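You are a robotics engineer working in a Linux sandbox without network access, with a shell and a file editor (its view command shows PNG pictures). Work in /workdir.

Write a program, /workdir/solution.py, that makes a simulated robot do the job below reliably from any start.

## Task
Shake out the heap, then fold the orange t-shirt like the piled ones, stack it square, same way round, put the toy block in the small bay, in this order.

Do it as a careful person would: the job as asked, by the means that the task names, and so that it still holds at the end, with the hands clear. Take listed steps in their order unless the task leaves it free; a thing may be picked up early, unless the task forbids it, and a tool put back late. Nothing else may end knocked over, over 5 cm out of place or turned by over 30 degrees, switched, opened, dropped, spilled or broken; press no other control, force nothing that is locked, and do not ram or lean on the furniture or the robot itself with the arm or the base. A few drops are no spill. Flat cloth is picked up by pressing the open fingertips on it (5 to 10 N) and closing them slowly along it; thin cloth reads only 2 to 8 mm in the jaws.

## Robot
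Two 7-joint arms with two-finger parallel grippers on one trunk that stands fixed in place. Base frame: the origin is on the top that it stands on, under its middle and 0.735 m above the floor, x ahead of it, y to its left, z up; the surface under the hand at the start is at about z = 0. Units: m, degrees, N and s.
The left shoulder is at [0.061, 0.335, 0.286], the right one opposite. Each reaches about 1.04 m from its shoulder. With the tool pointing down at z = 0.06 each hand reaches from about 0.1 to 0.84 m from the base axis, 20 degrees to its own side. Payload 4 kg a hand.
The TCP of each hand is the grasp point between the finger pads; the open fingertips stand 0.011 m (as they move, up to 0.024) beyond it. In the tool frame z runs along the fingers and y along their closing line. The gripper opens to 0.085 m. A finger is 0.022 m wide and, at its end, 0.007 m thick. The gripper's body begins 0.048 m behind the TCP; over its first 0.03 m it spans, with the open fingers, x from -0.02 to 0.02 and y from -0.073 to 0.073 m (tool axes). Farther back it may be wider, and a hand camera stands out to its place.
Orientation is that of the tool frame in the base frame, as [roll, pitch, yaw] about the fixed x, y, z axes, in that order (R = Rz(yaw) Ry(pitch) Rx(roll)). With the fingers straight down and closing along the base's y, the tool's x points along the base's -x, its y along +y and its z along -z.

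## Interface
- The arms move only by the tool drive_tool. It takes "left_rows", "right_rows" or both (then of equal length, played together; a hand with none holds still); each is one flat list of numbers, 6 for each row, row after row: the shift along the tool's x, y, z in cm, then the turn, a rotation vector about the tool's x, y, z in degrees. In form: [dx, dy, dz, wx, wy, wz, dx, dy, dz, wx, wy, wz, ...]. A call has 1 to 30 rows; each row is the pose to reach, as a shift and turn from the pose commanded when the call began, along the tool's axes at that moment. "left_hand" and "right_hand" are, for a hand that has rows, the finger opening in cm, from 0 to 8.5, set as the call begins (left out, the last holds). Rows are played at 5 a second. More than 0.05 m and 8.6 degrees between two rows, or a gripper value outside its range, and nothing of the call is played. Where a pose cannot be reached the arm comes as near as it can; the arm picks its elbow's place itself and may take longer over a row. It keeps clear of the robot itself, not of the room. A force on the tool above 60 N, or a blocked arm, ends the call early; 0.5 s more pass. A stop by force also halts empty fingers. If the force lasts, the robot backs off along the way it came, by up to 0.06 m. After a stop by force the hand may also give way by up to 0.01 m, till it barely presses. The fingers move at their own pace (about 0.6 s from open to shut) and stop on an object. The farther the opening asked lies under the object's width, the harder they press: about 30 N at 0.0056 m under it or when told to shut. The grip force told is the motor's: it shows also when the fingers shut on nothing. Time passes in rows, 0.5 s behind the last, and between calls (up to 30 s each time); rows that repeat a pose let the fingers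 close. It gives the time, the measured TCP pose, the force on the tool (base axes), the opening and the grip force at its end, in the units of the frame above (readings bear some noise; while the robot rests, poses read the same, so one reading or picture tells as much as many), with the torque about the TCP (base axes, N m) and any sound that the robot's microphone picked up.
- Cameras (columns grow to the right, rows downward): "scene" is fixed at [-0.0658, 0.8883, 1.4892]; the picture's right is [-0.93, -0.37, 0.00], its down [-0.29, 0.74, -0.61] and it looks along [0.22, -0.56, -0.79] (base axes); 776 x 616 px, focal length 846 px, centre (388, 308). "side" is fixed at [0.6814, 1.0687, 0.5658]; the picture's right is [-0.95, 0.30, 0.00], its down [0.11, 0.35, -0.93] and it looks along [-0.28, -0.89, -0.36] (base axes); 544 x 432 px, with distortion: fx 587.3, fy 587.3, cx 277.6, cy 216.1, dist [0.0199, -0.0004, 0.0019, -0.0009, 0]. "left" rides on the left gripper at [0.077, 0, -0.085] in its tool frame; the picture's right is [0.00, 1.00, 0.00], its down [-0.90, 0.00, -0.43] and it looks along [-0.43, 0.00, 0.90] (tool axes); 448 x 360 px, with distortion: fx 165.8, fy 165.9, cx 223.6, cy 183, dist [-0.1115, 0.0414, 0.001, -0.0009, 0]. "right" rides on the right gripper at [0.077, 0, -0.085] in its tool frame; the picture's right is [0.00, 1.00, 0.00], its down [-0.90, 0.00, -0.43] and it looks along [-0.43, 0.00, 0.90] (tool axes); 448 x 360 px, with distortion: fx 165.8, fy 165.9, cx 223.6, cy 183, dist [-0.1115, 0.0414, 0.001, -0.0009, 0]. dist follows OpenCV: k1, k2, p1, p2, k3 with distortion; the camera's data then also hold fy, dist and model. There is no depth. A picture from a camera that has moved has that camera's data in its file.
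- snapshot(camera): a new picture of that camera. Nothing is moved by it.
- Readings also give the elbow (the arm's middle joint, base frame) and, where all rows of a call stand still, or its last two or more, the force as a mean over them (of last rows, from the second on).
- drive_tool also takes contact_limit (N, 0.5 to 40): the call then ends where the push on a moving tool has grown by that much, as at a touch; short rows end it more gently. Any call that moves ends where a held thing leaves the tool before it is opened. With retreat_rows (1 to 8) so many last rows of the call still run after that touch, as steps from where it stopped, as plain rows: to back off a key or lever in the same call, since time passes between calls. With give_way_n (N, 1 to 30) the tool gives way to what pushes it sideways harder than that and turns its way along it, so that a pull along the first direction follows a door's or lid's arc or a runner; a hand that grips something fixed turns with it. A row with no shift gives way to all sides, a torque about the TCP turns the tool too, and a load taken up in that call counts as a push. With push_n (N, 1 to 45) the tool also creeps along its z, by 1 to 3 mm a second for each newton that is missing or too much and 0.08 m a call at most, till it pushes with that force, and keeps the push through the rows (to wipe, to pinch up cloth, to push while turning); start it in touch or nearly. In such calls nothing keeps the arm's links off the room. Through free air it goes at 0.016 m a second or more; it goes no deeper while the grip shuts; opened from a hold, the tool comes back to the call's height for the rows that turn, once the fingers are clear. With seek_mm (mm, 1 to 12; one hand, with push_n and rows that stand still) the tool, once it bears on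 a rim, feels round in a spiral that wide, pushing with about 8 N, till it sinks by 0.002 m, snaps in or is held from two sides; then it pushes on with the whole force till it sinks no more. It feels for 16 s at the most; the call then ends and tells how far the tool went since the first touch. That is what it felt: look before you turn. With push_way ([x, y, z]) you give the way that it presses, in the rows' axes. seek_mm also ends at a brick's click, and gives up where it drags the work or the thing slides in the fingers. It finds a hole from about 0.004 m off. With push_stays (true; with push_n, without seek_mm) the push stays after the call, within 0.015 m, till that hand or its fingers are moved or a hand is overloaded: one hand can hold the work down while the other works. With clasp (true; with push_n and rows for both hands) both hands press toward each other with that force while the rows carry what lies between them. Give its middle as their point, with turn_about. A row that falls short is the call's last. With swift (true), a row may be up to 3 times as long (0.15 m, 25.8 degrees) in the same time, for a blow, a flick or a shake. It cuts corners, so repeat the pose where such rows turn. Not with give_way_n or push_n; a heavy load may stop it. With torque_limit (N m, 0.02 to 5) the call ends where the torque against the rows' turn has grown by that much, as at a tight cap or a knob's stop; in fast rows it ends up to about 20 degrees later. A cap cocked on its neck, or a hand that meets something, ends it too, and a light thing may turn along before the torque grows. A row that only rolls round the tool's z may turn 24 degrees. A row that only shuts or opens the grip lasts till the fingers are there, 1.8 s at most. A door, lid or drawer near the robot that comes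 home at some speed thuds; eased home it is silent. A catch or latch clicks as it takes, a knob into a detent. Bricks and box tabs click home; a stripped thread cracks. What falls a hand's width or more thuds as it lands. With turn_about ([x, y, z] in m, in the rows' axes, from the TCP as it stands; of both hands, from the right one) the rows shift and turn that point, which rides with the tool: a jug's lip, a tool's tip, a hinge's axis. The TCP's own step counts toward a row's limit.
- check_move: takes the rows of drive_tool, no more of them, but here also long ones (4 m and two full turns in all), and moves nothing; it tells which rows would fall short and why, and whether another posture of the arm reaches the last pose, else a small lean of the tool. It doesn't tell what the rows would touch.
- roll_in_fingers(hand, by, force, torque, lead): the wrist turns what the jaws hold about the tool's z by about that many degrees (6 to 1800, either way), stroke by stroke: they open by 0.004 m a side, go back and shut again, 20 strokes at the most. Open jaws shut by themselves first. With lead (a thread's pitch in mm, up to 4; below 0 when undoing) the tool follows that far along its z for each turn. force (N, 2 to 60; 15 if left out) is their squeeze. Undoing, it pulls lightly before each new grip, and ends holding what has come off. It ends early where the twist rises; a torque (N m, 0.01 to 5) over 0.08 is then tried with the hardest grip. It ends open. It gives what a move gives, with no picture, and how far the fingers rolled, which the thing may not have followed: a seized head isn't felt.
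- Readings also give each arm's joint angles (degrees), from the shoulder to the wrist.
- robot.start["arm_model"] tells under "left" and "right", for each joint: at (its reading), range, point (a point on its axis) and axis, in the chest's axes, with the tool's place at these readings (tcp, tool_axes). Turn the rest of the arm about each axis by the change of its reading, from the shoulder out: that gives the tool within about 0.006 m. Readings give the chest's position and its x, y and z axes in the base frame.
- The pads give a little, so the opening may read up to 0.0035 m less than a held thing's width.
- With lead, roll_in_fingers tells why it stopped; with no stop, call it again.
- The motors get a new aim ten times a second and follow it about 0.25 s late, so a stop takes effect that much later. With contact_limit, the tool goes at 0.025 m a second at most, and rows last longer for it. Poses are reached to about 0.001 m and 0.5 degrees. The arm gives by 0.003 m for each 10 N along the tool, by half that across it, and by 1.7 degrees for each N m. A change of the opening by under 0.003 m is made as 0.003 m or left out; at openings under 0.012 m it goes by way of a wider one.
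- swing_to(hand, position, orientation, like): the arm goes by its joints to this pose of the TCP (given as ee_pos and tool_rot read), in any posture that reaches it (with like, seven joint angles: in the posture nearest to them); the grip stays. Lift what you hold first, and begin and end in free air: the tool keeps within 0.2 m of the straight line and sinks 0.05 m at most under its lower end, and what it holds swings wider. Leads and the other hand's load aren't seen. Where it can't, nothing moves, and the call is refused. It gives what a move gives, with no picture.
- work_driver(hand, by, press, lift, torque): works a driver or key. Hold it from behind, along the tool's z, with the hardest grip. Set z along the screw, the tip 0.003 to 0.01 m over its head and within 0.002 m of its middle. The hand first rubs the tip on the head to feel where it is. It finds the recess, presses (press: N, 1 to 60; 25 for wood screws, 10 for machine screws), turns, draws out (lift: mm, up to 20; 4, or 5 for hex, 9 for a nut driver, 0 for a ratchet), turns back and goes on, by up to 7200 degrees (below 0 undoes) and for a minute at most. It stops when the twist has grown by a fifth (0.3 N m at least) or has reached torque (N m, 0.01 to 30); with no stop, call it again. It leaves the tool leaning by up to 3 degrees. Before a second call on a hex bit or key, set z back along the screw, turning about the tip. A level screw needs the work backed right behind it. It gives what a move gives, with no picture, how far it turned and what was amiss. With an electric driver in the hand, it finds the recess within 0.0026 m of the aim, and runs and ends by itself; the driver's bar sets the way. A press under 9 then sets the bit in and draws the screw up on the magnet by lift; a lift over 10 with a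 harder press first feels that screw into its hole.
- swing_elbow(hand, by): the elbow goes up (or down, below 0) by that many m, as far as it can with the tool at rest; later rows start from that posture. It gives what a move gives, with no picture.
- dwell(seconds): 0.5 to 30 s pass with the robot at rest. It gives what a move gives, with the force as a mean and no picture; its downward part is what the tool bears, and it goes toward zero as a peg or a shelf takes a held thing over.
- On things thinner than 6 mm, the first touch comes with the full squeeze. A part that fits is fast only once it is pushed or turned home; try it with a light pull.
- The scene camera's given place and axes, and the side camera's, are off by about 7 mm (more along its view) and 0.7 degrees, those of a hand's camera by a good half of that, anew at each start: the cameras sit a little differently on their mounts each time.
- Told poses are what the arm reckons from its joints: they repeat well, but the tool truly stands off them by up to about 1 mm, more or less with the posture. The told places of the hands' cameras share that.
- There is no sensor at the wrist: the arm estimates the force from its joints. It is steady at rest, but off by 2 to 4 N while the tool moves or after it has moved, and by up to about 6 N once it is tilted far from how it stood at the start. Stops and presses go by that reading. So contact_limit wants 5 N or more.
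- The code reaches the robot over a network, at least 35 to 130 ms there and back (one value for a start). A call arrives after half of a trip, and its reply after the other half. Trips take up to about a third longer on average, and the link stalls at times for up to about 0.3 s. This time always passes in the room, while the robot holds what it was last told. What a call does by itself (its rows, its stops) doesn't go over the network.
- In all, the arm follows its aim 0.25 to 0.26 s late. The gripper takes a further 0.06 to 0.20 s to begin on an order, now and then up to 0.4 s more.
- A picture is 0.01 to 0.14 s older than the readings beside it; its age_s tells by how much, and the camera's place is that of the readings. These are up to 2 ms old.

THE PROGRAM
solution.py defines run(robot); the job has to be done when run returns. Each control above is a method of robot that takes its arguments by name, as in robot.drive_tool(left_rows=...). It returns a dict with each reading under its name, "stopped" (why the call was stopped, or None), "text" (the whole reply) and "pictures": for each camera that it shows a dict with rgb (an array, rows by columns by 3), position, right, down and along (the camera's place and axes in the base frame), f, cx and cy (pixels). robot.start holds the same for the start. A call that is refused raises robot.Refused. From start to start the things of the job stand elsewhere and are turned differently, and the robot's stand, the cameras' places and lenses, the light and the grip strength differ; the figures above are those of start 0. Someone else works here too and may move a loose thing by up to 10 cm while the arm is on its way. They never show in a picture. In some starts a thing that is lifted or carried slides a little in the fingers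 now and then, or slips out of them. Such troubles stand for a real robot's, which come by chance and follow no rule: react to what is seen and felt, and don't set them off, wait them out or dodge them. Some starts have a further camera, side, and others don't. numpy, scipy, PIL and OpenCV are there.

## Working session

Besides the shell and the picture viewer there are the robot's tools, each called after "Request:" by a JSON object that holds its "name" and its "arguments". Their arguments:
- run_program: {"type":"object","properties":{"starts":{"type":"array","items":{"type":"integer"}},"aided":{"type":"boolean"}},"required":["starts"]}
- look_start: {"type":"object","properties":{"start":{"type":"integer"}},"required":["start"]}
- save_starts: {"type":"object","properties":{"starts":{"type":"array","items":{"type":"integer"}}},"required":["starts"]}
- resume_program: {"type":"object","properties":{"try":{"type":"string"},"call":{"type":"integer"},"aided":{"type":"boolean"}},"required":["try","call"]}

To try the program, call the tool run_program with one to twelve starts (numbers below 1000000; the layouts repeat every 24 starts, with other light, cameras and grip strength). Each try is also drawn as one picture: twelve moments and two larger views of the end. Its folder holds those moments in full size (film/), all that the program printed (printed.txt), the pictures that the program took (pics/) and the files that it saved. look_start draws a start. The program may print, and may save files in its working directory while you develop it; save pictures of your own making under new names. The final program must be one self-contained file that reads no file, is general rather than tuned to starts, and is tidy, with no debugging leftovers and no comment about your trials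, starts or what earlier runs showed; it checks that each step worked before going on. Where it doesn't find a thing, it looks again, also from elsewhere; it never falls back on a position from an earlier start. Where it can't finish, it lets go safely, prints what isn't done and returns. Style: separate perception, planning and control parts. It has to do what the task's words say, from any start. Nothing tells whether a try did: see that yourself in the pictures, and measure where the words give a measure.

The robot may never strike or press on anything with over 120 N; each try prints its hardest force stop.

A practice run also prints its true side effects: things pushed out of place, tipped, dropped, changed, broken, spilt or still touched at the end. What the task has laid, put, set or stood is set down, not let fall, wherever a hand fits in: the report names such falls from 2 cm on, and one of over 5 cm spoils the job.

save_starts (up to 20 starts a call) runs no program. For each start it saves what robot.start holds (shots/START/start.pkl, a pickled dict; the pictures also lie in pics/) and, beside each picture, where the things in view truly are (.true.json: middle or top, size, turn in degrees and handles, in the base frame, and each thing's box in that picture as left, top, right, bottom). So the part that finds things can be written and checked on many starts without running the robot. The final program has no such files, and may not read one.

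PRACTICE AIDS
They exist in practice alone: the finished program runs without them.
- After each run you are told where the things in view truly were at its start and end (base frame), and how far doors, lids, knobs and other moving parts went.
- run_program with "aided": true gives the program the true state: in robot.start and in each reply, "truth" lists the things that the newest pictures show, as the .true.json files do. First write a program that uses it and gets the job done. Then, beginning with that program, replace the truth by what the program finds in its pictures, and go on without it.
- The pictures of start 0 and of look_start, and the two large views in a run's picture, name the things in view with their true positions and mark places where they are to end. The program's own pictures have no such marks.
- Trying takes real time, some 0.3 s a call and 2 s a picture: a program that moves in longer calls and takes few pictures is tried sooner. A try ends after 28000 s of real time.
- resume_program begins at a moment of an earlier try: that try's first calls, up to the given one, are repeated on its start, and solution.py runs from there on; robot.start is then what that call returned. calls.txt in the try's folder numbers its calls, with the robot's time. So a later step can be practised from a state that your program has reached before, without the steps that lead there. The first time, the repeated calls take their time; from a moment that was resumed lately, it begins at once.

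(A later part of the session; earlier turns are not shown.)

Request:
{"name": "run_program", "arguments": {"starts": [5761,5788,5813,5839,5864,5889,5915,5940,5966,5991,6020,6047], "aided": true}}

```text
start 5761: the program ran to its end; ended at 244 s after 120 calls; force stops 0; side effects: none; picture: runs/034_start5761/film.png
truly, at the start (base frame, m): orange t-shirt middle [0.698, 0.218, 0.032], its own corners (two of the hem, then the upper outer ends) [[0.62, 0.207, 0.001], [0.691, 0.221, 0.001], [0.755, 0.123, 0.001], [0.638, 0.29, 0.001]], the middle of its top edge [0.784, 0.201, 0.005], 20% lying open; toy block middle [0.369, 0.419, 0.02], turned -85.0 degrees; small bay top [0.234, -0.377, 0.005], turned -78.0 degrees; folded teal t-shirt middle [0.399, -0.337, 0.036], turned -76.0 degrees; folded blue t-shirt middle [0.413, -0.336, 0.015], turned -79.0 degrees; memory tray middle [0.37, -0.347, 0.009], turned -78.0 degrees
truly, at the end (base frame, m): orange t-shirt middle [0.394, -0.341, 0.059], its own corners (two of the hem, then the upper outer ends) [[0.483, -0.301, 0.056], [0.522, -0.358, 0.065], [0.374, -0.3, 0.058], [0.416, -0.379, 0.061]], the middle of its top edge [0.476, -0.319, 0.065], 29% lying open; toy block middle [0.241, -0.376, 0.025], turned 102.0 degrees; small bay top [0.234, -0.377, 0.005], turned -78.0 degrees; folded teal t-shirt middle [0.399, -0.337, 0.036], turned -76.0 degrees; memory tray middle [0.37, -0.347, 0.009], turned -78.0 degrees; folded blue t-shirt middle [0.413, -0.336, 0.015], turned -79.0 degrees
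The shirt is folded and stacked, and the block is in the small bay.

start 5788: the program ran to its end; ended at 269 s after 131 calls; force stops 0; side effects: none; picture: runs/034_start5788/film.png
truly, at the start (base frame, m): orange t-shirt middle [0.723, 0.197, 0.032], its own corners (two of the hem, then the upper outer ends) [[0.643, 0.199, 0.001], [0.716, 0.201, 0.001], [0.763, 0.094, 0.001], [0.675, 0.278, 0.001]], the middle of its top edge [0.804, 0.167, 0.005], 21% lying open; toy block middle [0.382, 0.432, 0.02], turned -116.0 degrees; small bay top [0.252, -0.299, 0.005], turned -76.0 degrees; folded teal t-shirt middle [0.417, -0.256, 0.036], turned -75.0 degrees; folded blue t-shirt middle [0.43, -0.254, 0.015], turned -78.0 degrees; memory tray middle [0.387, -0.266, 0.009], turned -76.0 degrees
truly, at the end (base frame, m): orange t-shirt middle [0.401, -0.26, 0.059], its own corners (two of the hem, then the upper outer ends) [[0.514, -0.216, 0.063], [0.495, -0.261, 0.06], [0.388, -0.225, 0.055], [0.417, -0.329, 0.066]], the middle of its top edge [0.484, -0.218, 0.063], 27% lying open; toy block middle [0.256, -0.3, 0.025], turned -166.0 degrees; small bay top [0.252, -0.299, 0.005], turned -76.0 degrees; folded teal t-shirt middle [0.417, -0.256, 0.036], turned -75.0 degrees; memory tray middle [0.387, -0.266, 0.009], turned -76.0 degrees; folded blue t-shirt middle [0.43, -0.254, 0.015], turned -78.0 degrees
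The shirt is folded and stacked, and the block is in the small bay.

start 5813: the program ran to its end; ended at 263 s after 119 calls; force stops 0; side effects: none; picture: runs/034_start5813/film.png
truly, at the start (base frame, m): orange t-shirt middle [0.716, 0.005, 0.032], its own corners (two of the hem, then the upper outer ends) [[0.637, 0.004, 0.001], [0.71, 0.009, 0.001], [0.762, -0.095, 0.001], [0.664, 0.084, 0.001]], the middle of its top edge [0.799, -0.021, 0.005], 21% lying open; toy block middle [0.37, 0.342, 0.02], turned -108.0 degrees; small bay top [0.261, -0.289, 0.005], turned -111.0 degrees; folded teal t-shirt middle [0.421, -0.347, 0.036], turned -110.0 degrees; folded blue t-shirt middle [0.427, -0.356, 0.015], turned -113.0 degrees; memory tray middle [0.39, -0.339, 0.009], turned -111.0 degrees
truly, at the end (base frame, m): orange t-shirt middle [0.422, -0.336, 0.059], its own corners (two of the hem, then the upper outer ends) [[0.518, -0.365, 0.065], [0.519, -0.392, 0.057], [0.458, -0.299, 0.062], [0.391, -0.37, 0.064]], the middle of its top edge [0.498, -0.375, 0.057], 26% lying open; toy block middle [0.263, -0.289, 0.025], turned 159.0 degrees; small bay top [0.261, -0.289, 0.005], turned -111.0 degrees; folded teal t-shirt middle [0.421, -0.347, 0.036], turned -110.0 degrees; memory tray middle [0.39, -0.339, 0.009], turned -111.0 degrees; folded blue t-shirt middle [0.427, -0.356, 0.015], turned -113.0 degrees
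The shirt is folded and stacked, and the block is in the small bay.

start 5839: the program ran to its end; ended at 256 s after 134 calls; force stops 0; side effects: none; picture: runs/034_start5839/film.png
truly, at the start (base frame, m): orange t-shirt middle [0.48, 0.159, 0.032], its own corners (two of the hem, then the upper outer ends) [[0.435, 0.093, 0.001], [0.473, 0.155, 0.001], [0.588, 0.137, 0.001], [0.386, 0.163, 0.001]], the middle of its top edge [0.55, 0.211, 0.005], 21% lying open; toy block middle [0.02, 0.149, 0.02], turned -25.0 degrees; small bay top [0.453, -0.422, 0.005], turned -41.0 degrees; folded teal t-shirt middle [0.563, -0.292, 0.036], turned -40.0 degrees; folded blue t-shirt middle [0.576, -0.285, 0.015], turned -43.0 degrees; memory tray middle [0.545, -0.318, 0.009], turned -41.0 degrees; blue towel middle [0.773, -0.099, 0.01], its own corners [[0.811, -0.322, 0.001], [0.995, -0.193, 0.001], [0.665, 0.116, 0.001], [0.569, -0.035, 0.001]], 59% lying open; packet of paper clips middle [0.532, 0.352, 0.021], turned -42.0 degrees; packet of labels middle [0.452, 0.426, 0.025], turned -48.0 degrees
truly, at the end (base frame, m): orange t-shirt middle [0.548, -0.307, 0.066], its own corners (two of the hem, then the upper outer ends) [[0.592, -0.199, 0.082], [0.623, -0.218, 0.07], [0.485, -0.308, 0.056], [0.563, -0.336, 0.072]], the middle of its top edge [0.603, -0.309, 0.08], 25% lying open; toy block middle [0.02, 0.149, 0.02], turned -25.0 degrees; small bay top [0.453, -0.422, 0.005], turned -41.0 degrees; folded teal t-shirt middle [0.563, -0.292, 0.036], turned -40.0 degrees; folded blue t-shirt middle [0.576, -0.285, 0.015], turned -43.0 degrees; memory tray middle [0.545, -0.318, 0.009], turned -41.0 degrees; blue towel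 middle [0.773, -0.099, 0.01], its own corners [[0.811, -0.322, 0.001], [0.995, -0.193, 0.001], [0.665, 0.116, 0.001], [0.569, -0.035, 0.001]], 59% lying open; packet of sticky dots middle [0.943, -0.065, 0.028], turned -48.0 degrees; packet of cable ties middle [0.857, 0.032, 0.018], turned -45.0 degrees; packet of felt pads middle [1.017, -0.133, 0.023], turned -42.0 degrees; packet of drawing pins middle [0.771, 0.113, 0.021], turned -42.0 degrees
Stopped at stacking it: an arm cannot follow its path. Not done: stacking it; putting the block in the small bay

start 5864: the program ran to its end; ended at 226 s after 113 calls; force stops 0; side effects: none; picture: runs/034_start5864/film.png
truly, at the start (base frame, m): orange t-shirt middle [0.581, 0.02, 0.032], its own corners (two of the hem, then the upper outer ends) [[0.507, -0.01, 0.001], [0.573, 0.021, 0.001], [0.659, -0.058, 0.001], [0.504, 0.075, 0.001]], the middle of its top edge [0.668, 0.025, 0.005], 21% lying open; toy block middle [0.314, 0.282, 0.02], turned -72.0 degrees; small bay top [0.189, -0.429, 0.005], turned -81.0 degrees; folded teal t-shirt middle [0.357, -0.4, 0.036], turned -80.0 degrees; folded blue t-shirt middle [0.371, -0.4, 0.015], turned -83.0 degrees; memory tray middle [0.327, -0.408, 0.009], turned -81.0 degrees; blue towel middle [0.677, -0.417, 0.01], its own corners [[0.546, -0.601, 0.001], [0.767, -0.64, 0.001], [0.752, -0.189, 0.001], [0.578, -0.227, 0.001]], 59% lying open; packet of drawing pins middle [0.825, -0.266, 0.021], turned -87.0 degrees
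truly, at the end (base frame, m): orange t-shirt middle [0.297, -0.355, 0.05], its own corners (two of the hem, then the upper outer ends) [[0.431, -0.314, 0.075], [0.418, -0.41, 0.074], [0.284, -0.282, 0.039], [0.197, -0.345, 0.03]], the middle of its top edge [0.223, -0.248, 0.002], 34% lying open; toy block middle [0.314, 0.282, 0.02], turned -72.0 degrees; small bay top [0.189, -0.429, 0.005], turned -81.0 degrees; folded teal t-shirt middle [0.357, -0.4, 0.036], turned -80.0 degrees; folded blue t-shirt middle [0.371, -0.4, 0.015], turned -83.0 degrees; memory tray middle [0.327, -0.408, 0.009], turned -81.0 degrees
Stopped at stacking it: the folded shirt has come undone. Not done: stacking it; putting the block in the small bay

start 5889: the program ran to its end; ended at 268 s after 130 calls; force stops 0; side effects: none; picture: runs/034_start5889/film.png
truly, at the start (base frame, m): orange t-shirt middle [0.666, 0.212, 0.032], its own corners (two of the hem, then the upper outer ends) [[0.592, 0.184, 0.001], [0.659, 0.213, 0.001], [0.743, 0.132, 0.001], [0.591, 0.269, 0.001]], the middle of its top edge [0.753, 0.215, 0.005], 20% lying open; toy block middle [0.356, 0.425, 0.02], turned -79.0 degrees; small bay top [0.244, -0.36, 0.005], turned -91.0 degrees; folded teal t-shirt middle [0.414, -0.36, 0.036], turned -90.0 degrees; folded blue t-shirt middle [0.424, -0.369, 0.015], turned -93.0 degrees; memory tray middle [0.383, -0.363, 0.009], turned -91.0 degrees
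truly, at the end (base frame, m): orange t-shirt middle [0.415, -0.363, 0.06], its own corners (two of the hem, then the upper outer ends) [[0.524, -0.329, 0.058], [0.501, -0.359, 0.062], [0.438, -0.31, 0.059], [0.416, -0.419, 0.069]], the middle of its top edge [0.498, -0.37, 0.06], 25% lying open; toy block middle [0.244, -0.363, 0.025], turned 88.0 degrees; small bay top [0.244, -0.36, 0.005], turned -91.0 degrees; folded teal t-shirt middle [0.414, -0.36, 0.036], turned -90.0 degrees; memory tray middle [0.383, -0.363, 0.009], turned -91.0 degrees; folded blue t-shirt middle [0.425, -0.369, 0.015], turned -93.0 degrees; brown shipping box right bottom flap middle [0.015, -0.326, -0.13], turned to -0.0 degrees (shut 90.0, open 0.0); brown shipping box back bottom flap middle [0.011, -0.291, -0.123], turned to 0.0 degrees (shut 90.0, open 0.0)
truly, parts that move: brown shipping box left bottom flap turns from 90 (shut) to 0 (open) degrees: 0 at the start, 0 to 0 on the way, 0 at the end; brown shipping box front bottom flap turns from 90 (shut) to 0 (open) degrees: 0 at the start, 0 to 0 on the way, 0 at the end; brown shipping box back bottom flap turns from 90 (shut) to 0 (open) degrees: 0 at the start, 0 to 0 on the way, 0 at the end; brown shipping box right bottom flap turns from 90 (shut) to 0 (open) degrees: -0 at the start, -0 to -0 on the way, -0 at the end
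The shirt is folded and stacked, and the block is in the small bay.

start 5915: the program ran to its end; ended at 278 s after 136 calls; force stops 0; side effects: none; picture: runs/034_start5915/film.png
truly, at the start (base frame, m): orange t-shirt middle [0.686, 0.171, 0.032], its own corners (two of the hem, then the upper outer ends) [[0.607, 0.175, 0.001], [0.68, 0.175, 0.001], [0.724, 0.067, 0.001], [0.64, 0.254, 0.001]], the middle of its top edge [0.767, 0.139, 0.005], 21% lying open; toy block middle [0.382, 0.447, 0.02], turned -84.0 degrees; small bay top [0.211, -0.342, 0.005], turned -95.0 degrees; folded teal t-shirt middle [0.381, -0.353, 0.036], turned -94.0 degrees; folded blue t-shirt middle [0.391, -0.365, 0.015], turned -96.0 degrees; memory tray middle [0.35, -0.354, 0.009], turned -95.0 degrees
truly, at the end (base frame, m): orange t-shirt middle [0.317, -0.377, 0.052], its own corners (two of the hem, then the upper outer ends) [[0.474, -0.321, 0.055], [0.423, -0.347, 0.065], [0.214, -0.45, 0.02], [0.32, -0.424, 0.053]], the middle of its top edge [0.252, -0.482, 0.013], 32% lying open; toy block middle [0.382, 0.447, 0.02], turned -84.0 degrees; small bay top [0.211, -0.342, 0.005], turned -95.0 degrees; folded teal t-shirt middle [0.382, -0.353, 0.036], turned -94.0 degrees; folded blue t-shirt middle [0.392, -0.365, 0.015], turned -97.0 degrees; memory tray middle [0.35, -0.354, 0.009], turned -95.0 degrees
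Stopped at stacking it: the fingers got no firm hold. Not done: stacking it; putting the block in the small bay

start 5940: the program ran to its end; ended at 261 s after 131 calls; force stops 0; side effects: none; picture: runs/034_start5940/film.png
truly, at the start (base frame, m): orange t-shirt middle [0.687, 0.152, 0.032], its own corners (two of the hem, then the upper outer ends) [[0.608, 0.145, 0.001], [0.68, 0.156, 0.001], [0.74, 0.056, 0.001], [0.629, 0.227, 0.001]], the middle of its top edge [0.771, 0.133, 0.005], 20% lying open; toy block middle [0.383, 0.411, 0.02], turned -107.0 degrees; small bay top [0.218, -0.324, 0.005], turned -104.0 degrees; folded teal t-shirt middle [0.384, -0.362, 0.036], turned -103.0 degrees; folded blue t-shirt middle [0.392, -0.374, 0.015], turned -105.0 degrees; memory tray middle [0.353, -0.357, 0.009], turned -104.0 degrees
truly, at the end (base frame, m): orange t-shirt middle [0.372, -0.365, 0.061], its own corners (two of the hem, then the upper outer ends) [[0.497, -0.341, 0.058], [0.463, -0.375, 0.057], [0.386, -0.307, 0.061], [0.374, -0.428, 0.062]], the middle of its top edge [0.452, -0.374, 0.066], 25% lying open; toy block middle [0.22, -0.326, 0.025], turned 165.0 degrees; small bay top [0.218, -0.324, 0.005], turned -104.0 degrees; folded teal t-shirt middle [0.384, -0.362, 0.036], turned -103.0 degrees; memory tray middle [0.353, -0.358, 0.009], turned -104.0 degrees; folded blue t-shirt middle [0.392, -0.374, 0.015], turned -105.0 degrees; brown shipping box back bottom flap middle [0.011, -0.341, -0.123], turned to 0.0 degrees (shut 90.0, open 0.0)
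truly, parts that move: brown shipping box left bottom flap turns from 90 (shut) to 0 (open) degrees: 0 at the start, 0 to 0 on the way, 0 at the end; brown shipping box front bottom flap turns from 90 (shut) to 0 (open) degrees: 0 at the start, 0 to 0 on the way, 0 at the end; brown shipping box back bottom flap turns from 90 (shut) to 0 (open) degrees: 0 at the start, 0 to 0 on the way, 0 at the end
The shirt is folded and stacked, and the block is in the small bay.

start 5966: the program ran to its end; ended at 272 s after 133 calls; force stops 0; side effects: none; picture: runs/034_start5966/film.png
truly, at the start (base frame, m): orange t-shirt middle [0.651, 0.115, 0.032], its own corners (two of the hem, then the upper outer ends) [[0.577, 0.087, 0.001], [0.644, 0.116, 0.001], [0.728, 0.035, 0.001], [0.576, 0.172, 0.001]], the middle of its top edge [0.738, 0.118, 0.005], 21% lying open; toy block middle [0.313, 0.389, 0.02], turned -116.0 degrees; small bay top [0.208, -0.293, 0.005], turned -103.0 degrees; folded teal t-shirt middle [0.375, -0.329, 0.036], turned -102.0 degrees; packet of labels middle [0.821, 0.282, 0.025], turned -93.0 degrees; folded blue t-shirt middle [0.382, -0.342, 0.015], turned -105.0 degrees; memory tray middle [0.344, -0.325, 0.009], turned -103.0 degrees; packet of paper clips middle [0.825, 0.173, 0.021], turned -87.0 degrees; blue towel middle [0.677, -0.317, 0.01], its own corners [[0.546, -0.501, 0.001], [0.767, -0.54, 0.001], [0.752, -0.089, 0.001], [0.578, -0.127, 0.001]], 59% lying open
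truly, at the end (base frame, m): orange t-shirt middle [0.373, -0.326, 0.061], its own corners (two of the hem, then the upper outer ends) [[0.492, -0.312, 0.059], [0.463, -0.356, 0.059], [0.403, -0.276, 0.056], [0.351, -0.392, 0.074]], the middle of its top edge [0.456, -0.353, 0.063], 25% lying open; toy block middle [0.215, -0.296, 0.025], turned -104.0 degrees; small bay top [0.208, -0.293, 0.005], turned -103.0 degrees; folded teal t-shirt middle [0.375, -0.329, 0.036], turned -102.0 degrees; memory tray middle [0.344, -0.325, 0.009], turned -103.0 degrees; folded blue t-shirt middle [0.383, -0.342, 0.015], turned -105.0 degrees; brown shipping box back bottom flap middle [-0.039, -0.341, -0.123], turned to 0.0 degrees (shut 90.0, open 0.0)
truly, parts that move: brown shipping box front bottom flap turns from 90 (shut) to 0 (open) degrees: 0 at the start, 0 to 0 on the way, 0 at the end; brown shipping box back bottom flap turns from 90 (shut) to 0 (open) degrees: 0 at the start, 0 to 0 on the way, 0 at the end
The shirt is folded and stacked, and the block is in the small bay.

start 5991: the program ran to its end; ended at 254 s after 128 calls; force stops 0; side effects: none; picture: runs/034_start5991/film.png
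truly, at the start (base frame, m): orange t-shirt middle [0.62, 0.034, 0.032], its own corners (two of the hem, then the upper outer ends) [[0.542, 0.021, 0.001], [0.613, 0.037, 0.001], [0.679, -0.059, 0.001], [0.557, 0.104, 0.001]], the middle of its top edge [0.706, 0.02, 0.005], 20% lying open; toy block middle [0.385, 0.367, 0.02], turned -74.0 degrees; small bay top [0.243, -0.357, 0.005], turned -92.0 degrees; folded teal t-shirt middle [0.413, -0.359, 0.036], turned -91.0 degrees; folded blue t-shirt middle [0.424, -0.369, 0.015], turned -93.0 degrees; memory tray middle [0.382, -0.362, 0.009], turned -92.0 degrees
truly, at the end (base frame, m): orange t-shirt middle [0.412, -0.354, 0.06], its own corners (two of the hem, then the upper outer ends) [[0.521, -0.329, 0.057], [0.519, -0.371, 0.062], [0.409, -0.31, 0.056], [0.41, -0.405, 0.067]], the middle of its top edge [0.494, -0.366, 0.061], 25% lying open; toy block middle [0.248, -0.358, 0.025], turned -92.0 degrees; small bay top [0.243, -0.357, 0.005], turned -92.0 degrees; folded teal t-shirt middle [0.413, -0.359, 0.036], turned -91.0 degrees; memory tray middle [0.382, -0.362, 0.009], turned -92.0 degrees; folded blue t-shirt middle [0.424, -0.369, 0.015], turned -93.0 degrees
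The shirt is folded and stacked, and the block is in the small bay.

start 6020: the program ran to its end; ended at 270 s after 131 calls; force stops 0; side effects: none; picture: runs/034_start6020/film.png
truly, at the start (base frame, m): orange t-shirt middle [0.633, 0.013, 0.032], its own corners (two of the hem, then the upper outer ends) [[0.555, 0.001, 0.001], [0.626, 0.016, 0.001], [0.691, -0.081, 0.001], [0.572, 0.084, 0.001]], the middle of its top edge [0.719, -0.003, 0.005], 20% lying open; toy block middle [0.387, 0.272, 0.02], turned -116.0 degrees; small bay top [0.267, -0.573, 0.005], turned -87.0 degrees; folded teal t-shirt middle [0.437, -0.561, 0.036], turned -86.0 degrees; folded blue t-shirt middle [0.451, -0.566, 0.015], turned -89.0 degrees; memory tray middle [0.406, -0.566, 0.009], turned -87.0 degrees; blue towel middle [0.727, -0.417, 0.01], its own corners [[0.596, -0.601, 0.001], [0.817, -0.64, 0.001], [0.802, -0.189, 0.001], [0.628, -0.227, 0.001]], 59% lying open
truly, at the end (base frame, m): orange t-shirt middle [0.339, -0.557, 0.043], its own corners (two of the hem, then the upper outer ends) [[0.519, -0.531, 0.058], [0.52, -0.571, 0.063], [0.257, -0.518, 0.022], [0.303, -0.596, 0.028]], the middle of its top edge [0.293, -0.603, 0.016], 35% lying open; toy block middle [0.387, 0.272, 0.02], turned -116.0 degrees; small bay top [0.267, -0.573, 0.005], turned -87.0 degrees; folded teal t-shirt middle [0.437, -0.561, 0.036], turned -86.0 degrees; folded blue t-shirt middle [0.451, -0.566, 0.015], turned -89.0 degrees; memory tray middle [0.406, -0.566, 0.009], turned -87.0 degrees; blue towel middle [0.727, -0.417, 0.01], its own corners [[0.596, -0.601, 0.001], [0.817, -0.64, 0.001], [0.802, -0.189, 0.001], [0.628, -0.227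, 0.001]], 59% lying open
Stopped at stacking it: it does not look right. Not done: stacking it; putting the block in the small bay

start 6047: the program ran to its end; ended at 275 s after 135 calls; force stops 0; side effects: none; picture: runs/034_start6047/film.png
truly, at the start (base frame, m): orange t-shirt middle [0.597, 0.271, 0.032], its own corners (two of the hem, then the upper outer ends) [[0.518, 0.274, 0.001], [0.59, 0.275, 0.001], [0.637, 0.168, 0.001], [0.549, 0.353, 0.001]], the middle of its top edge [0.678, 0.241, 0.005], 21% lying open; toy block middle [0.302, 0.579, 0.02], turned -81.0 degrees; small bay top [0.173, -0.102, 0.005], turned -98.0 degrees; folded teal t-shirt middle [0.342, -0.122, 0.036], turned -97.0 degrees; folded blue t-shirt middle [0.351, -0.137, 0.015], turned -99.0 degrees; memory tray middle [0.311, -0.121, 0.009], turned -98.0 degrees
truly, at the end (base frame, m): orange t-shirt middle [0.333, -0.123, 0.059], its own corners (two of the hem, then the upper outer ends) [[0.439, -0.114, 0.054], [0.43, -0.172, 0.055], [0.365, -0.067, 0.057], [0.331, -0.174, 0.059]], the middle of its top edge [0.434, -0.126, 0.054], 25% lying open; toy block middle [0.176, -0.108, 0.025], turned 172.0 degrees; small bay top [0.172, -0.107, 0.005], turned -98.0 degrees; folded teal t-shirt middle [0.344, -0.125, 0.036], turned -99.0 degrees; memory tray middle [0.31, -0.127, 0.009], turned -98.0 degrees; folded blue t-shirt middle [0.352, -0.14, 0.015], turned -101.0 degrees; brown shipping box back bottom flap middle [-0.039, -0.141, -0.123], turned to 0.0 degrees (shut 90.0, open 0.0); brown shipping box right bottom flap middle [-0.035, -0.176, -0.13], turned to -0.0 degrees (shut 90.0, open 0.0)
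truly, parts that move: brown shipping box left bottom flap turns from 90 (shut) to 0 (open) degrees: 0 at the start, 0 to 0 on the way, 0 at the end; brown shipping box front bottom flap turns from 90 (shut) to 0 (open) degrees: 0 at the start, 0 to 0 on the way, 0 at the end; brown shipping box back bottom flap turns from 90 (shut) to 0 (open) degrees: 0 at the start, 0 to 0 on the way, 0 at the end; brown shipping box right bottom flap turns from 90 (shut) to 0 (open) degrees: -0 at the start, -0 to -0 on the way, -0 at the end
The shirt is folded and stacked, and the block is in the small bay.
```

```bash
cd /workdir && python -m tools.fin 34 && grep -n "SETBACK\|CRASH" runs/034_start*/log.txt | cut -c1-160; diff -rq src src_033
```

```text
5761 T 216x201 all [225 208] w [194 204 204 203 198 163] off [13  1] 2.6 | box 109,67 -96,89 -93,-96 120,-85 neck [79 -1] top 85 open 0.29
5788 T 219x173 all [223 191] w [188 181 177 174 165 167] off [2 1] -0.2 | box 102,88 -105,92 -107,-85 95,-76 neck [75 19] top 88 open 0.27
5813 T 208x176 all [213 183] w [181 180 179 179 169 158] off [16 11] -4.1 | box -88,107 -92,-76 113,-68 117,81 neck [82  0] top 81 open 0.26
5839 -
5864 F 298x157 all [320 196] w [ 88 164 170 142 170 108] off [-23  47] -30.1 | box -61,193 -195,136 72,-76 99,53 neck [-106  173] top 108 open 0.34
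5889 T 195x181 all [205 187] w [181 179 185 183 182 171] off [14 -1] 4.0 | box 103,95 -92,81 -78,-93 109,-64 neck [ 84 -10] top 94 open 0.25
5915 F 229x188 all [264 227] w [151 209 215 151 168 160] off [-25 -13] 13.2 | box 46,98 -167,-99 -81,-169 91,27 neck [-120 -138] top 105 open 0.32
5940 T 205x174 all [221 189] w [183 181 178 171 167 157] off [ 9 -4] 7.5 | box -105,72 -79,-103 105,-54 96,93 neck [69  4] top 89 open 0.25
5966 T 196x179 all [206 188] w [188 184 180 175 172 173] off [14 11] -0.4 | box -87,91 -87,-85 102,-70 106,96 neck [84 -7] top 103 open 0.25
5991 T 204x182 all [210 189] w [188 188 184 180 178 168] off [16  9] 0.9 | box 108,94 -88,94 -90,-84 115,-66 neck [81 -6] top 88 open 0.25
6020 F 265x176 all [293 189] w [186 178 174 176 178 174] off [-43  15] -3.0 | box 82,86 -201,57 -193,-89 81,-78 neck [-147  -32] top 77 open 0.35
6047 T 210x183 all [221 187] w [173 179 186 185 182 175] off [-2  6] 0.5 | box -107,84 -101,-83 88,-85 80,85 neck [92 12] top 91 open 0.25
runs/034_start5839/log.txt:474:SETBACK is_stacked an arm cannot follow its path
runs/034_start5839/log.txt:540:SETBACK is_stacked an arm cannot follow its path
runs/034_start5839/log.txt:606:SETBACK is_stacked an arm cannot follow its path
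runs/034_start5864/log.txt:433:SETBACK stack the folded shirt has come undone
runs/034_start5864/log.txt:462:SETBACK stack the folded shirt has come undone
runs/034_start5915/log.txt:549:SETBACK stack the fingers got no firm hold
Files src/c_plan.py and src_033/c_plan.py differ
Files src/d_ctl.py and src_033/d_ctl.py differ
Files src/e_job.py and src_033/e_job.py differ
```

View /workdir/out/a.png

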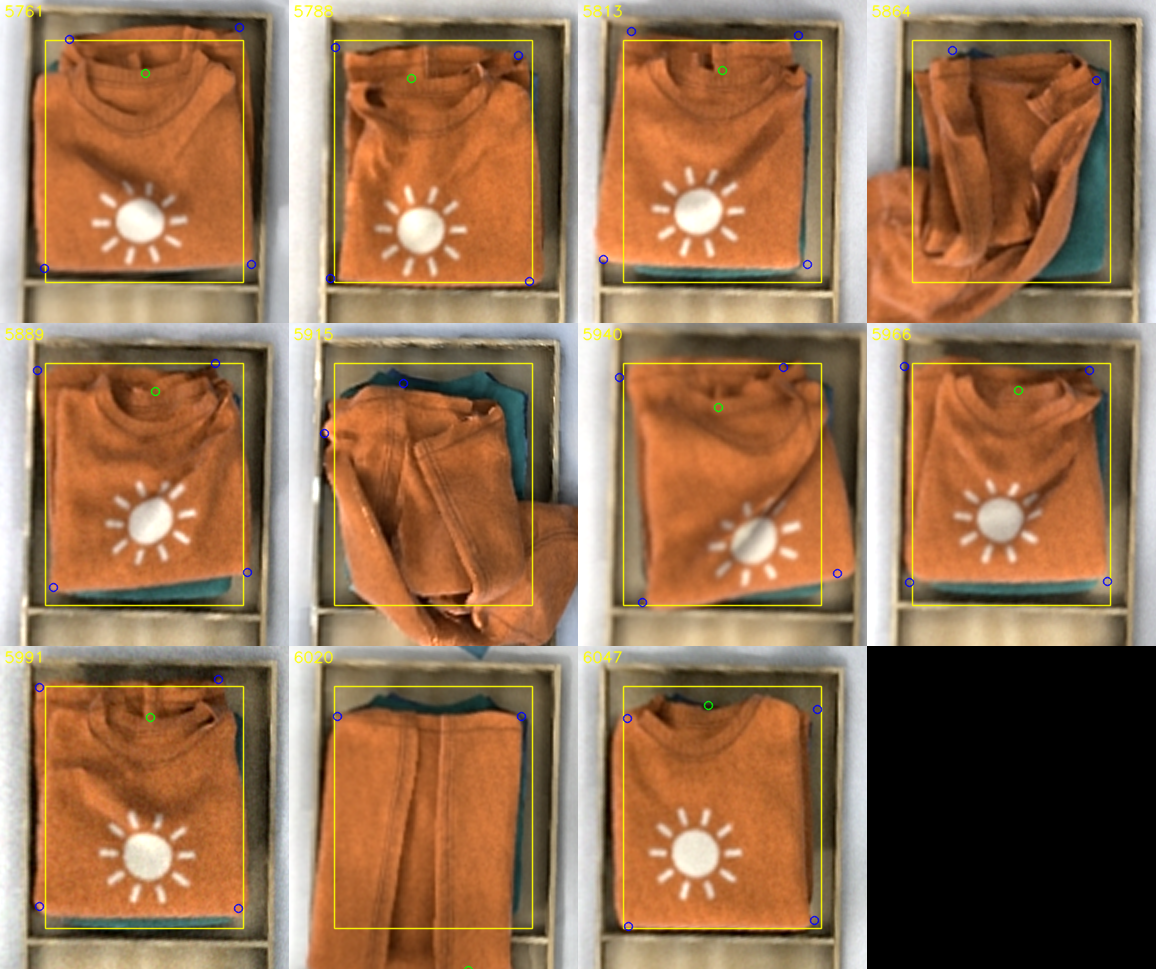

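```bash
cd /workdir && sed -n 385,480p runs/034_start5839/log.txt | cut -c1-300 | grep -v "^      off \[.*\]$"
```

```text
   #92 drive_tool 7 {'left_hand': 5.0, 'right_hand': 5.0} t 201.8 real 32 None
      l [0.1683, -0.0648, 0.0267] [0.2, 0.9, 1.8] w 0.0508 0.1 [ 105   48   38  106  -26   46 -164]
      r [0.2781, -0.1307, 0.0287] [1.5, 0.5, 4.9] w 0.0505 0.7 [  1  39 -23 136 -39  14 -12]
   #93 drive_tool 1 {'left_hand': 0, 'right_hand': 0} t 203.4 real 42 None
      l [0.1702, -0.0653, 0.0289] [2.6, 1.1, 4.8] w 0.0032 35.5 [ 105   48   38  106  -26   46 -164]
      r [0.2776, -0.1302, 0.0282] [0.3, 0.8, 2.5] w 0.0049 35.7 [  1  40 -24 136 -39  14 -12]
   #94 drive_tool 9 {} t 205.9 real 60 None
      l [0.2188, 0.014, 0.1976] [0.2, 1.1, -1.6] w 0.0032 35.8 [  83   17   34  111  -20   60 -147]
      r [0.3184, -0.0554, 0.1986] [-0.6, 0.5, -1.9] w 0.0049 36.2 [ 32  13  -4 117 -18  45 -55]
   #95 drive_tool 9 {} t 208.5 real 35 None
      l [0.2925, -0.1014, 0.3071] [0.4, 0.5, -1.0] w 0.0032 35.9 [  78   25   35   78  -23   80 -149]
      r [0.391, -0.1752, 0.3076] [0.2, 2.8, -1.2] w 0.0049 35.5 [ 19   9   5  98 -13  75 -45]
   #96 drive_tool 8 {} t 210.8 real 35 None
      l [0.3987, -0.2995, 0.3079] [1.2, -0.5, -1.5] w 0.0032 36.3 [  68   49   31   37  -31   82 -152]
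      r [0.4911, -0.3843, 0.306] [-0.9, 3.0, 0.0] w 0.0049 36.2 [ -1  15  15  90 -12  72 -19]
   #97 drive_tool 8 {} t 213.8 real 46 None
      l [0.4772, -0.288, 0.2164] [-0.1, 1.0, -0.6] w 0.0032 35.8 [  59   54   26   46  -39   70 -137]
      r [0.5678, -0.3756, 0.2141] [0.6, 1.4, 0.4] w 0.0049 35.3 [  2  30  15  85 -14  64 -22]
   #98 drive_tool 8 {} t 216.1 real 47 None
      l [0.5626, -0.1897, 0.092] [0.1, -0.2, -0.7] w 0.0032 35.7 [  44   64   21   44  -42   71 -122]
      r [0.6548, -0.2701, 0.089] [0.9, 0.2, -0.3] w 0.0049 35.5 [ 18  60  20  53  -7  80 -44]
   #99 drive_tool 6 {'left_hand': 2.5, 'right_hand': 2.5} t 218.7 real 34 None
      l [0.5753, -0.17, 0.1336] [-0.4, 1.4, -1.5] w 0.0251 0.1 [  48   56   24   55  -39   63 -120]
      r [0.6697, -0.2527, 0.1306] [0.3, 0.4, -1.7] w 0.0248 0.0 [ 16  53  17  56 -10  76 -42]
= stack None pile true [ 0.563 -0.292] 50.0 pile err [-0.003 -0.001] 0.3 bay err [0.003 0.003] cpu 0.6
s5 strain 0 choices 4 clear 2
     ? 8:l.fixed 0.010 | 9:l.j7 0.008
     l 95:2,-18 90:2,-16 85:1,-14 80:1,-12 75:4,-1 70:-2,13 65:4,24 60:-2,31 55:7,41 50:10,42 45:14,14 45:21,7 45:21,7 45:21,7
     r -39:-3,-4 -39:-3,-4 -39:-3,-4 -39:-3,-4 -39:-3,-4 -39:-3,-4 -39:-3,-4 -39:-3,-4 -39:-3,-4 -39:-3,-4 -39:-3,-4 -39:-2,-3 -39:-1,-1 -39:0,0
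     elbows_up True 
   #100 swing_to 0 {'hand': 'left', 'position': [0.5751930832739379, -0.17016087008064235, 0.1333946719494224], 'like': [38.574417595130036, 55.31641161346527, 0.0, 53.36475782671655, -16.39555387587605, 58.28860707320866, -131.84489258841796], 'orientation': [-178.44806513144135, 19.639488993249312
      l [0.5749, -0.1702, 0.1338] [0.7, 0.6, -2.6] w 0.0251 0.0 [  38   55    1   54  -18   58 -131]
      r [0.6698, -0.2528, 0.1309] [0.2, 0.4, -1.7] w 0.0248 0.1 [ 16  53  17  56 -10  76 -42]
   #101 drive_tool 9 {} t 223.9 real 4 None
      l [0.283, 0.0671, 0.1946] [0.8, 1.1, 0.3] w 0.0251 0.1 [  45    9   -2  120   -3   44 -123]
      r [0.6698, -0.2529, 0.1309] [0.3, 0.4, -1.8] w 0.0248 0.1 [ 16  53  17  56 -10  76 -42]
   #102 drive_tool 9 {} t 227.7 real 5 None
      l [0.0344, 0.2593, 0.249] [1.0, -0.4, 0.1] w 0.0251 0.1 [ 105    0    8  130   -3   84 -154]
      r [0.6698, -0.2528, 0.1309] [0.1, 0.5, -1.7] w 0.0248 0.1 [ 16  53  17  56 -10  76 -42]
   #103 drive_tool 9 {} t 228.5 real 2 None
      l [0.033, 0.2595, 0.2492] [1.4, 0.4, 0.2] w 0.0251 0.1 [ 105    0    8  129   -3   84 -154]
      r [0.6698, -0.2528, 0.1309] [0.2, 0.5, -1.8] w 0.0248 0.1 [ 16  53  17  56 -10  76 -42]
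      ! ["left hand out of reach, approached as far as the arm can: row 1 (row 1: the arm would meet the robot's body; short by 0.028 m and 4.0 degrees)"]
      off [0. 0. 0.] [0. 0. 0.] BALK 1 9
   #104 drive_tool 9 {} t 230.1 real 2 None
      l [0.0331, 0.2594, 0.2492] [1.4, 0.4, 0.1] w 0.0251 0.0 [ 105    0    8  129   -3   84 -154]
      r [0.6698, -0.2529, 0.1309] [0.2, 0.3, -1.7] w 0.0248 0.0 [ 16  53  17  56 -10  76 -42]
      ! ["left hand out of reach, approached as far as the arm can: row 1 (row 1: the arm would meet the robot's body; short by 0.028 m and 4.0 degrees)"]
      off [0. 0. 0.] [0. 0. 0.] BALK 1 9
   #105 drive_tool 9 {} t 230.9 real 1 None
      l [0.0299, 0.2618, 0.2498] [2.2, 1.1, 0.8] w 0.0251 0.2 [ 106    0    7  129   -3   84 -156]
      r [0.6698, -0.2529, 0.1309] [0.3, 0.4, -1.6] w 0.0248 0.0 [ 16  53  17  56 -10  76 -42]
      ! ["left hand out of reach, approached as far as the arm can: row 1 (row 1: the arm would meet the robot's body; short by 0.025 m and 4.0 degrees)"]
      off [0. 0. 0.] [0. 0. 0.] BALK 1 9
   #106 drive_tool 9 {} t 231.7 real 2 None
      l [0.0299, 0.2618, 0.2498] [2.2, 1.2, 0.8] w 0.0251 0.1 [ 105    0    7  129   -3   84 -156]
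      r [0.6696, -0.2529, 0.1317] [0.6, 0.5, -1.8] w 0.0248 0.1 [ 16  53  17  56 -10  76 -42]
      ! ["left hand out of reach, approached as far as the arm can: row 1 (row 1: the arm would meet the robot's body; short by 0.026 m and 4.0 degrees)"]
      off [0. 0. 0.] [0. 0. 0.] BALK 1 9
   #107 drive_tool 9 {} t 232.5 real 2 None
      l [0.0299, 0.2618, 0.2498] [2.3, 1.1, 0.8] w 0.0251 0.0 [ 105    0    7  129   -3   84 -156]
      r [0.6696, -0.2529, 0.1317] [0.4, 0.3, -1.9] w 0.0248 0.1 [ 16  53  17  56 -10  76 -42]
      ! ["left hand out of reach, approached as far as the arm can: row 1 (row 1: the arm would meet the robot's body; short by 0.026 m and 4.0 degrees)"]
      off [0. 0. 0.] [0. 0. 0.] BALK 1 9
   #108 drive_tool 9 {} t 233.4 real 3 None
      l [0.0299, 0.2618, 0.2498] [2.3, 1.1, 0.9] w 0.0251 0.0 [ 105    0    7  129   -3   84 -156]
      r [0.6697, -0.2532, 0.1302] [1.2, 0.7, -1.1] w 0.0248 0.1 [ 16  54  17  55 -10  77 -42]
      ! ["left hand out of reach, approached as far as the arm can: row 1 (row 1: the arm would meet the robot's body; short by 0.026 m and 4.0 degrees)"]
      off [0. 0. 0.] [0. 0. 0.] BALK 1 9
   #109 drive_tool 9 {} t 234.2 real 1 None
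      l [0.0299, 0.2617, 0.2498] [2.2, 1.1, 0.8] w 0.0251 0.1 [ 105    0    7  129   -3   84 -156]
      r [0.6696, -0.2531, 0.1314] [1.1, 1.3, -1.1] w 0.0248 0.1 [ 16  54  17  55 -10  77 -42]
      ! ["left hand out of reach, approached as far as the arm can: row 1 (row 1: the arm would meet the robot's body; short by 0.026 m and 4.0 degrees)"]
      off [0. 0. 0.] [0. 0. 0.] BALK 1 9
   #110 drive_tool 9 {} t 235.1 real 2 None
      l [0.0299, 0.2617, 0.2498] [2.3, 1.1, 0.9] w 0.0251 0.0 [ 105    0    7  129   -3   84 -156]
      r [0.6695, -0.2526, 0.1315] [1.1, 1.2, -1.1] w 0.0248 0.0 [ 16  53  19  56 -12  76 -41]
      ! ["left hand out of reach, approached as far as the arm can: row 1 (row 1: the arm would meet the robot's body; short by 0.026 m and 4.0 degrees)"]
      off [0. 0. 0.] [0. 0. 0.] BALK 1 9
SETBACK is_stacked an arm cannot follow its path
     ? 0:l.fixed 0.017
     l 58:1,35
     r -39:-3,-4
     elbows_up True 
   #111 drive_tool 1 {'left_hand': 4.01, 'right_hand': 4.01} t 236.3 real 2 None
      l [0.0299, 0.2617, 0.2498] [2.1, 1.0, 0.8] w 0.0405 0.0 [ 105    0    7  129   -3   84 -156]
```

```bash
cd /workdir && for d in runs/031_start4975 runs/030_start4615 runs/030_start4639 runs/029_start4351; do echo == $d; awk '/= stack /,0' $d/log.txt | grep -v "^      off \[.*\]$" | grep "strain\|^=\|?\|BALK\|^      l \[" | cut -c1-150 | awk '/^      l/{n++; if(n<=4)print; next}{n=0; print}' | head -50; done; grep -c "would meet" runs/0{24,25,26,27,28,29,30,31,32,33,34}_start*/log.txt | grep -v ":0"
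```

```text
== runs/031_start4975
= stack None pile true [ 0.563 -0.292] 50.0 pile err [-0.005 -0.002] 0.3 bay err [0.004 0.002] cpu 0.6
s5 strain 0 choices 4 clear 2
      l [0.4457, -0.3313, 0.133] [0.7, 2.2, -0.4] w 0.0252 0.1 [  57   50    0   72  -18   23 -163]
      l [0.2037, -0.0076, 0.1981] [0.2, -0.2, -3.8] w 0.0252 0.1 [  76    7    7  124    3   34 -159]
      l [0.0261, 0.2148, 0.2447] [0.1, 1.0, -1.8] w 0.0252 0.1 [  34   -7  -76  126    3   78 -175]
      l [-0.1323, 0.4385, 0.2845] [0.3, 2.3, -0.9] w 0.0252 0.2 [  73  -64  -56  106  -30  117 -165]
= is_stacked True [ 0.555 -0.302] 54.1 0.214 x 0.162 all [0.224 0.179] widths [0.16  0.154 0.162 0.162 0.171 0.179] off [-0.008  0.002] 3.9 cpu 0.2
= is_tidy False cpu 0.0
block strain 0 choices 4 clear 4
      l [-0.13, 0.4416, 0.2838] [-2.3, 0.3, -0.4] w 0.0252 0.0 [-142    5    3  110    4   85  100]
      l [-0.1301, 0.4415, 0.2837] [-2.3, 0.2, -0.3] w 0.0252 0.1 [-142    5    3  110    4   85  100]
      l [-0.1302, 0.4415, 0.2838] [-2.4, 0.3, -0.4] w 0.0252 0.1 [-142    5    3  110    4   85  100]
block strain 0 choices 4 clear 0
= stays False [0.471 0.248] 3.7 0.070 x 0.025 -> [-0.002  0.132] 3.9 0.022 x 0.041 true [0.02, 0.149, 0.02] -25.0
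= put_block_away None [-0.002  0.132] 3.9 0.022 x 0.041 False cpu 0.3
= is_tidy False cpu 0.0
block strain 0 choices 4 clear 4
      l [-0.1302, 0.4415, 0.2838] [-2.4, 0.2, -0.4] w 0.0252 0.0 [-142    5    3  110    4   85  100]
      l [-0.1301, 0.4415, 0.2837] [-2.3, 0.3, -0.4] w 0.0252 0.0 [-142    5    3  110    4   85  100]
      l [-0.1301, 0.4415, 0.2838] [-2.3, 0.3, -0.5] w 0.0252 0.1 [-142    5    3  110    4   85  100]
      l [-0.1301, 0.4415, 0.2837] [-2.3, 0.3, -0.5] w 0.0252 0.0 [-142    5    3  110    4   85  100]
= stays True [-0.002  0.132] 3.9 0.022 x 0.041 -> [0.02  0.147] 66.0 0.039 x 0.040 true [0.02, 0.149, 0.02] -25.0
block strain 0 choices 2 clear 2
      l [-0.1301, 0.4415, 0.2837] [-2.3, 0.2, -0.4] w 0.0252 0.1 [-142    5    3  110    4   85  100]
      l [-0.1302, 0.4415, 0.2837] [-2.3, 0.2, -0.4] w 0.0252 0.0 [-142    5    3  110    4   85  100]
= stays True [0.02  0.147] 66.0 0.039 x 0.040 -> [0.019 0.148] 63.4 0.039 x 0.035 true [0.02, 0.149, 0.02] -25.0
block strain 0 choices 2 clear 2
     ? 3:r.fixed 0.015 | 4*:r.fixed 0.015
      l [-0.1301, 0.4414, 0.2838] [-2.3, 0.1, -0.4] w 0.0252 0.0 [-142    5    3  110    4   85  100]
      l [-0.1302, 0.4415, 0.2838] [-2.3, 0.3, -0.4] w 0.0252 0.0 [-142    5    3  110    4   85  100]
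      l [-0.1301, 0.4415, 0.2838] [-2.4, 0.2, -0.4] w 0.0252 0.1 [-142    5    3  110    4   85  100]
      l [-0.1301, 0.4415, 0.2838] [-2.4, 0.2, -0.5] w 0.0252 0.1 [-142    5    3  110    4   85  100]
= put_block_away None [ 0.457 -0.421] -131.4 True cpu 0.3
s6 strain 0 choices 4 clear 4
      l [-0.1293, 0.4416, 0.2836] [-2.5, 1.0, -0.2] w 0.0252 0.1 [-142    5    3  110    4   85  100]
      l [-0.1293, 0.4416, 0.2836] [-2.5, 1.1, -0.2] w 0.0252 0.1 [-142    5    3  110    4   85  100]
      l [-0.1293, 0.4416, 0.2836] [-2.5, 1.0, -0.1] w 0.0252 0.0 [-142    5    3  110    4   85  100]
= is_tidy True cpu 0.1
== runs/030_start4615
= stack None pile true [ 0.563 -0.292] 50.0 pile err [-0.003 -0.001] 0.4 bay err [0.005 0.004] cpu 0.4
s5 strain 0 choices 4 clear 2
     ? 8:l.az 0.013
      l [0.4432, -0.3266, 0.1332] [0.5, 1.2, -0.9] w 0.0249 0.0 [  60   56   18   58  -44   51 -150]
      l [0.197, -0.012, 0.1977] [1.3, 1.0, 0.3] w 0.0249 0.1 [  80   10   19  119  -12   42 -143]
      l [0.0104, 0.2231, 0.2484] [-1.3, 0.6, -0.6] w 0.0249 0.0 [  93   -8   -4  129   -7   77 -159]
      l [-0.144, 0.4235, 0.285] [0.0, -0.2, -1.5] w 0.0249 0.0 [  72  -59  -62  106  -29  113 -172]
= is_stacked True [ 0.557 -0.292] 51.1 0.215 x 0.181 all [0.232 0.201] widths [0.157 0.167 0.183 0.19  0.195 0.188] off [-0.001  0.005] 0.7 cpu 0.2
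= is_tidy False cpu 0.0
block strain 0 choices 4 clear 4
      l [-0.1446, 0.4228, 0.2852] [0.4, 0.2, -0.6] w 0.0249 0.0 [  73  -57  -64  106  -29  111 -175]
      l [-0.1412, 0.4261, 0.2847] [1.3, 1.4, -1.6] w 0.0249 0.0 [  80  -63  -56  108  -30  109 -175]
      l [-0.1413, 0.4261, 0.2846] [1.3, 1.4, -1.6] w 0.0249 0.0 [  80  -63  -56  108  -30  109 -175]
      l [-0.1413, 0.4259, 0.2832] [1.0, 1.5, -1.2] w 0.0249 0.0 [  80  -63  -56  108  -30  109 -175]
= stays True [0.014 0.159] 71.6 0.025 x 0.025 -> [0.021 0.148] 63.4 0.040 x 0.039 true [0.02, 0.149, 0.02] -25.0
block strain 0 choices 2 clear 2
      l [-0.1415, 0.4259, 0.2841] [1.4, 0.6, -1.0] w 0.0249 0.0 [-144    5    5  109    4   85  103]
      l [-0.1415, 0.4259, 0.2842] [1.4, 0.6, -1.0] w 0.0249 0.1 [-144    5    5  109    4   85  103]
      l [-0.1415, 0.4259, 0.2841] [1.5, 0.6, -1.0] w 0.0249 0.0 [-144    5    5  109    4   85  103]
= stays True [0.021 0.148] 63.4 0.040 x 0.039 -> [0.018 0.149] 66.0 0.039 x 0.032 true [0.02, 0.149, 0.02] -25.0
block strain 0 choices 2 clear 2
     ? 3:r.fixed 0.017 | 4*:r.fixed 0.017 | 5:r.fixed 0.008
      l [-0.1415, 0.4259, 0.2842] [1.5, 0.7, -1.0] w 0.0249 0.0 [-144    5    5  109    4   85  103]
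      l [-0.1416, 0.4259, 0.2842] [1.5, 0.7, -1.0] w 0.0249 0.0 [-144    5    6  109    4   85  103]
      l [-0.1415, 0.4259, 0.2842] [1.5, 0.7, -1.1] w 0.0249 0.0 [-144    5    6  109    4   85  103]
      l [-0.1415, 0.4259, 0.2842] [1.5, 0.7, -1.0] w 0.0249 0.0 [-144    5    6  109    4   85  103]
= put_block_away None [ 0.458 -0.417] -131.2 True cpu 0.3
s6 strain 0 choices 4 clear 4
      l [-0.1415, 0.4259, 0.2842] [1.8, 0.7, -1.0] w 0.0249 0.0 [-144    5    6  109    4   85  103]
      l [-0.1415, 0.4259, 0.2842] [1.8, 0.6, -1.0] w 0.0249 0.0 [-144    5    6  109    4   85  103]
      l [-0.1415, 0.4259, 0.2842] [1.8, 0.7, -1.0] w 0.0249 0.1 [-144    5    6  109    4   85  103]
= is_tidy True cpu 0.1
== runs/030_start4639
= stack None pile true [ 0.563 -0.292] 50.0 pile err [-0.005 -0.003] 0.7 bay err [ 0.004 -0.001] cpu 0.5
s5 strain 0 choices 4 clear 2
     ? 8:l.az 0.013
      l [0.2014, -0.0104, 0.1981] [1.7, 0.5, 0.0] w 0.0257 0.0 [  83   10   23  120  -13   43 -140]
      l [0.016, 0.2283, 0.2485] [-0.6, -0.6, -0.7] w 0.0257 0.0 [  97   -9    0  130   -6   78 -159]
      l [-0.137, 0.432, 0.284] [0.5, 1.8, -1.0] w 0.0257 0.1 [  75  -59  -62  106  -29  113 -173]
      l [-0.137, 0.4322, 0.2855] [0.5, 2.4, -1.3] w 0.0257 0.1 [  76  -57  -63  106  -29  112 -175]
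= is_stacked True [ 0.557 -0.297] 51.1 0.212 x 0.186 all [0.221 0.194] widths [0.171 0.176 0.178 0.193 0.193 0.192] off [-0.002  0.004] 0.4 cpu 0.2
= is_tidy False cpu 0.0
block strain 0 choices 4 clear 4
      l [-0.1374, 0.431, 0.2853] [0.2, 3.1, -1.0] w 0.0257 0.1 [  75  -57  -63  106  -29  112 -175]
      l [-0.1353, 0.4349, 0.2842] [1.5, 1.4, 0.4] w 0.0257 0.2 [  82  -63  -55  108  -30  110 -175]
      l [-0.1352, 0.4349, 0.2843] [1.4, 1.4, 0.3] w 0.0257 0.0 [  82  -63  -55  108  -30  110 -175]
      l [-0.1353, 0.4352, 0.2831] [2.1, 2.1, 0.2] w 0.0257 0.0 [  82  -63  -55  108  -30  110 -176]
= stays True [0.031 0.144] 63.4 0.038 x 0.036 -> [0.02  0.149] 63.4 0.040 x 0.040 true [0.02, 0.149, 0.02] -25.0
block strain 0 choices 2 clear 2
      l [-0.1348, 0.4349, 0.284] [2.1, 2.7, -0.2] w 0.0257 0.0 [  82  -63  -55  108  -30  110 -175]
      l [-0.1347, 0.4349, 0.284] [2.1, 3.2, -0.6] w 0.0257 0.0 [  82  -63  -55  108  -30  110 -175]
      l [-0.1347, 0.4349, 0.284] [2.0, 3.3, -0.6] w 0.0257 0.0 [  82  -63  -55  108  -30  110 -175]
      l [-0.1347, 0.4349, 0.284] [2.1, 3.2, -0.6] w 0.0257 0.1 [  82  -63  -55  108  -30  110 -175]
= stays True [0.02  0.149] 63.4 0.040 x 0.040 -> [0.02  0.151] 65.0 0.040 x 0.039 true [0.02, 0.149, 0.02] -25.0
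block strain 0 choices 2 clear 2
     ? 3:r.fixed 0.017 | 4*:r.fixed 0.017
      l [-0.1335, 0.4347, 0.2839] [1.7, 3.4, 0.0] w 0.0257 0.1 [  82  -63  -55  108  -30  110 -175]
      l [-0.1358, 0.4343, 0.2841] [2.9, 1.9, -0.6] w 0.0257 0.1 [  82  -63  -55  108  -30  110 -175]
      l [-0.1348, 0.4341, 0.2837] [2.3, 3.1, -1.6] w 0.0257 0.1 [  82  -63  -55  108  -30  110 -175]
      l [-0.1346, 0.435, 0.2838] [1.2, 1.6, -1.6] w 0.0257 0.1 [  82  -63  -55  108  -30  110 -175]
= put_block_away None [ 0.457 -0.424] -131.0 True cpu 0.3
s6 strain 0 choices 4 clear 4
      l [-0.1346, 0.4346, 0.2838] [2.1, 2.9, 0.4] w 0.0257 0.1 [  82  -64  -55  108  -30  110 -175]
      l [-0.1346, 0.4346, 0.2839] [2.1, 3.0, 0.4] w 0.0257 0.0 [  82  -63  -55  108  -30  110 -175]
      l [-0.1346, 0.4346, 0.2839] [2.1, 2.9, 0.4] w 0.0257 0.1 [  82  -63  -55  108  -30  110 -175]
      l [-0.1344, 0.4352, 0.2838] [0.9, 2.2, 0.3] w 0.0257 0.1 [  82  -63  -55  108  -30  110 -175]
= is_tidy True cpu 0.1
== runs/029_start4351
runs/024_start2999/log.txt:1
runs/025_start3352/log.txt:11
runs/027_start3846/log.txt:1
runs/027_start3928/log.txt:1
runs/030_start4696/log.txt:1
runs/030_start4727/log.txt:2
runs/030_start4738/log.txt:1
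runs/031_start4898/log.txt:1
runs/031_start4950/log.txt:1
runs/032_start5185/log.txt:1
runs/032_start5391/log.txt:1
runs/032_start5471/log.txt:1
runs/033_start5498/log.txt:1
runs/034_start5839/log.txt:27
```

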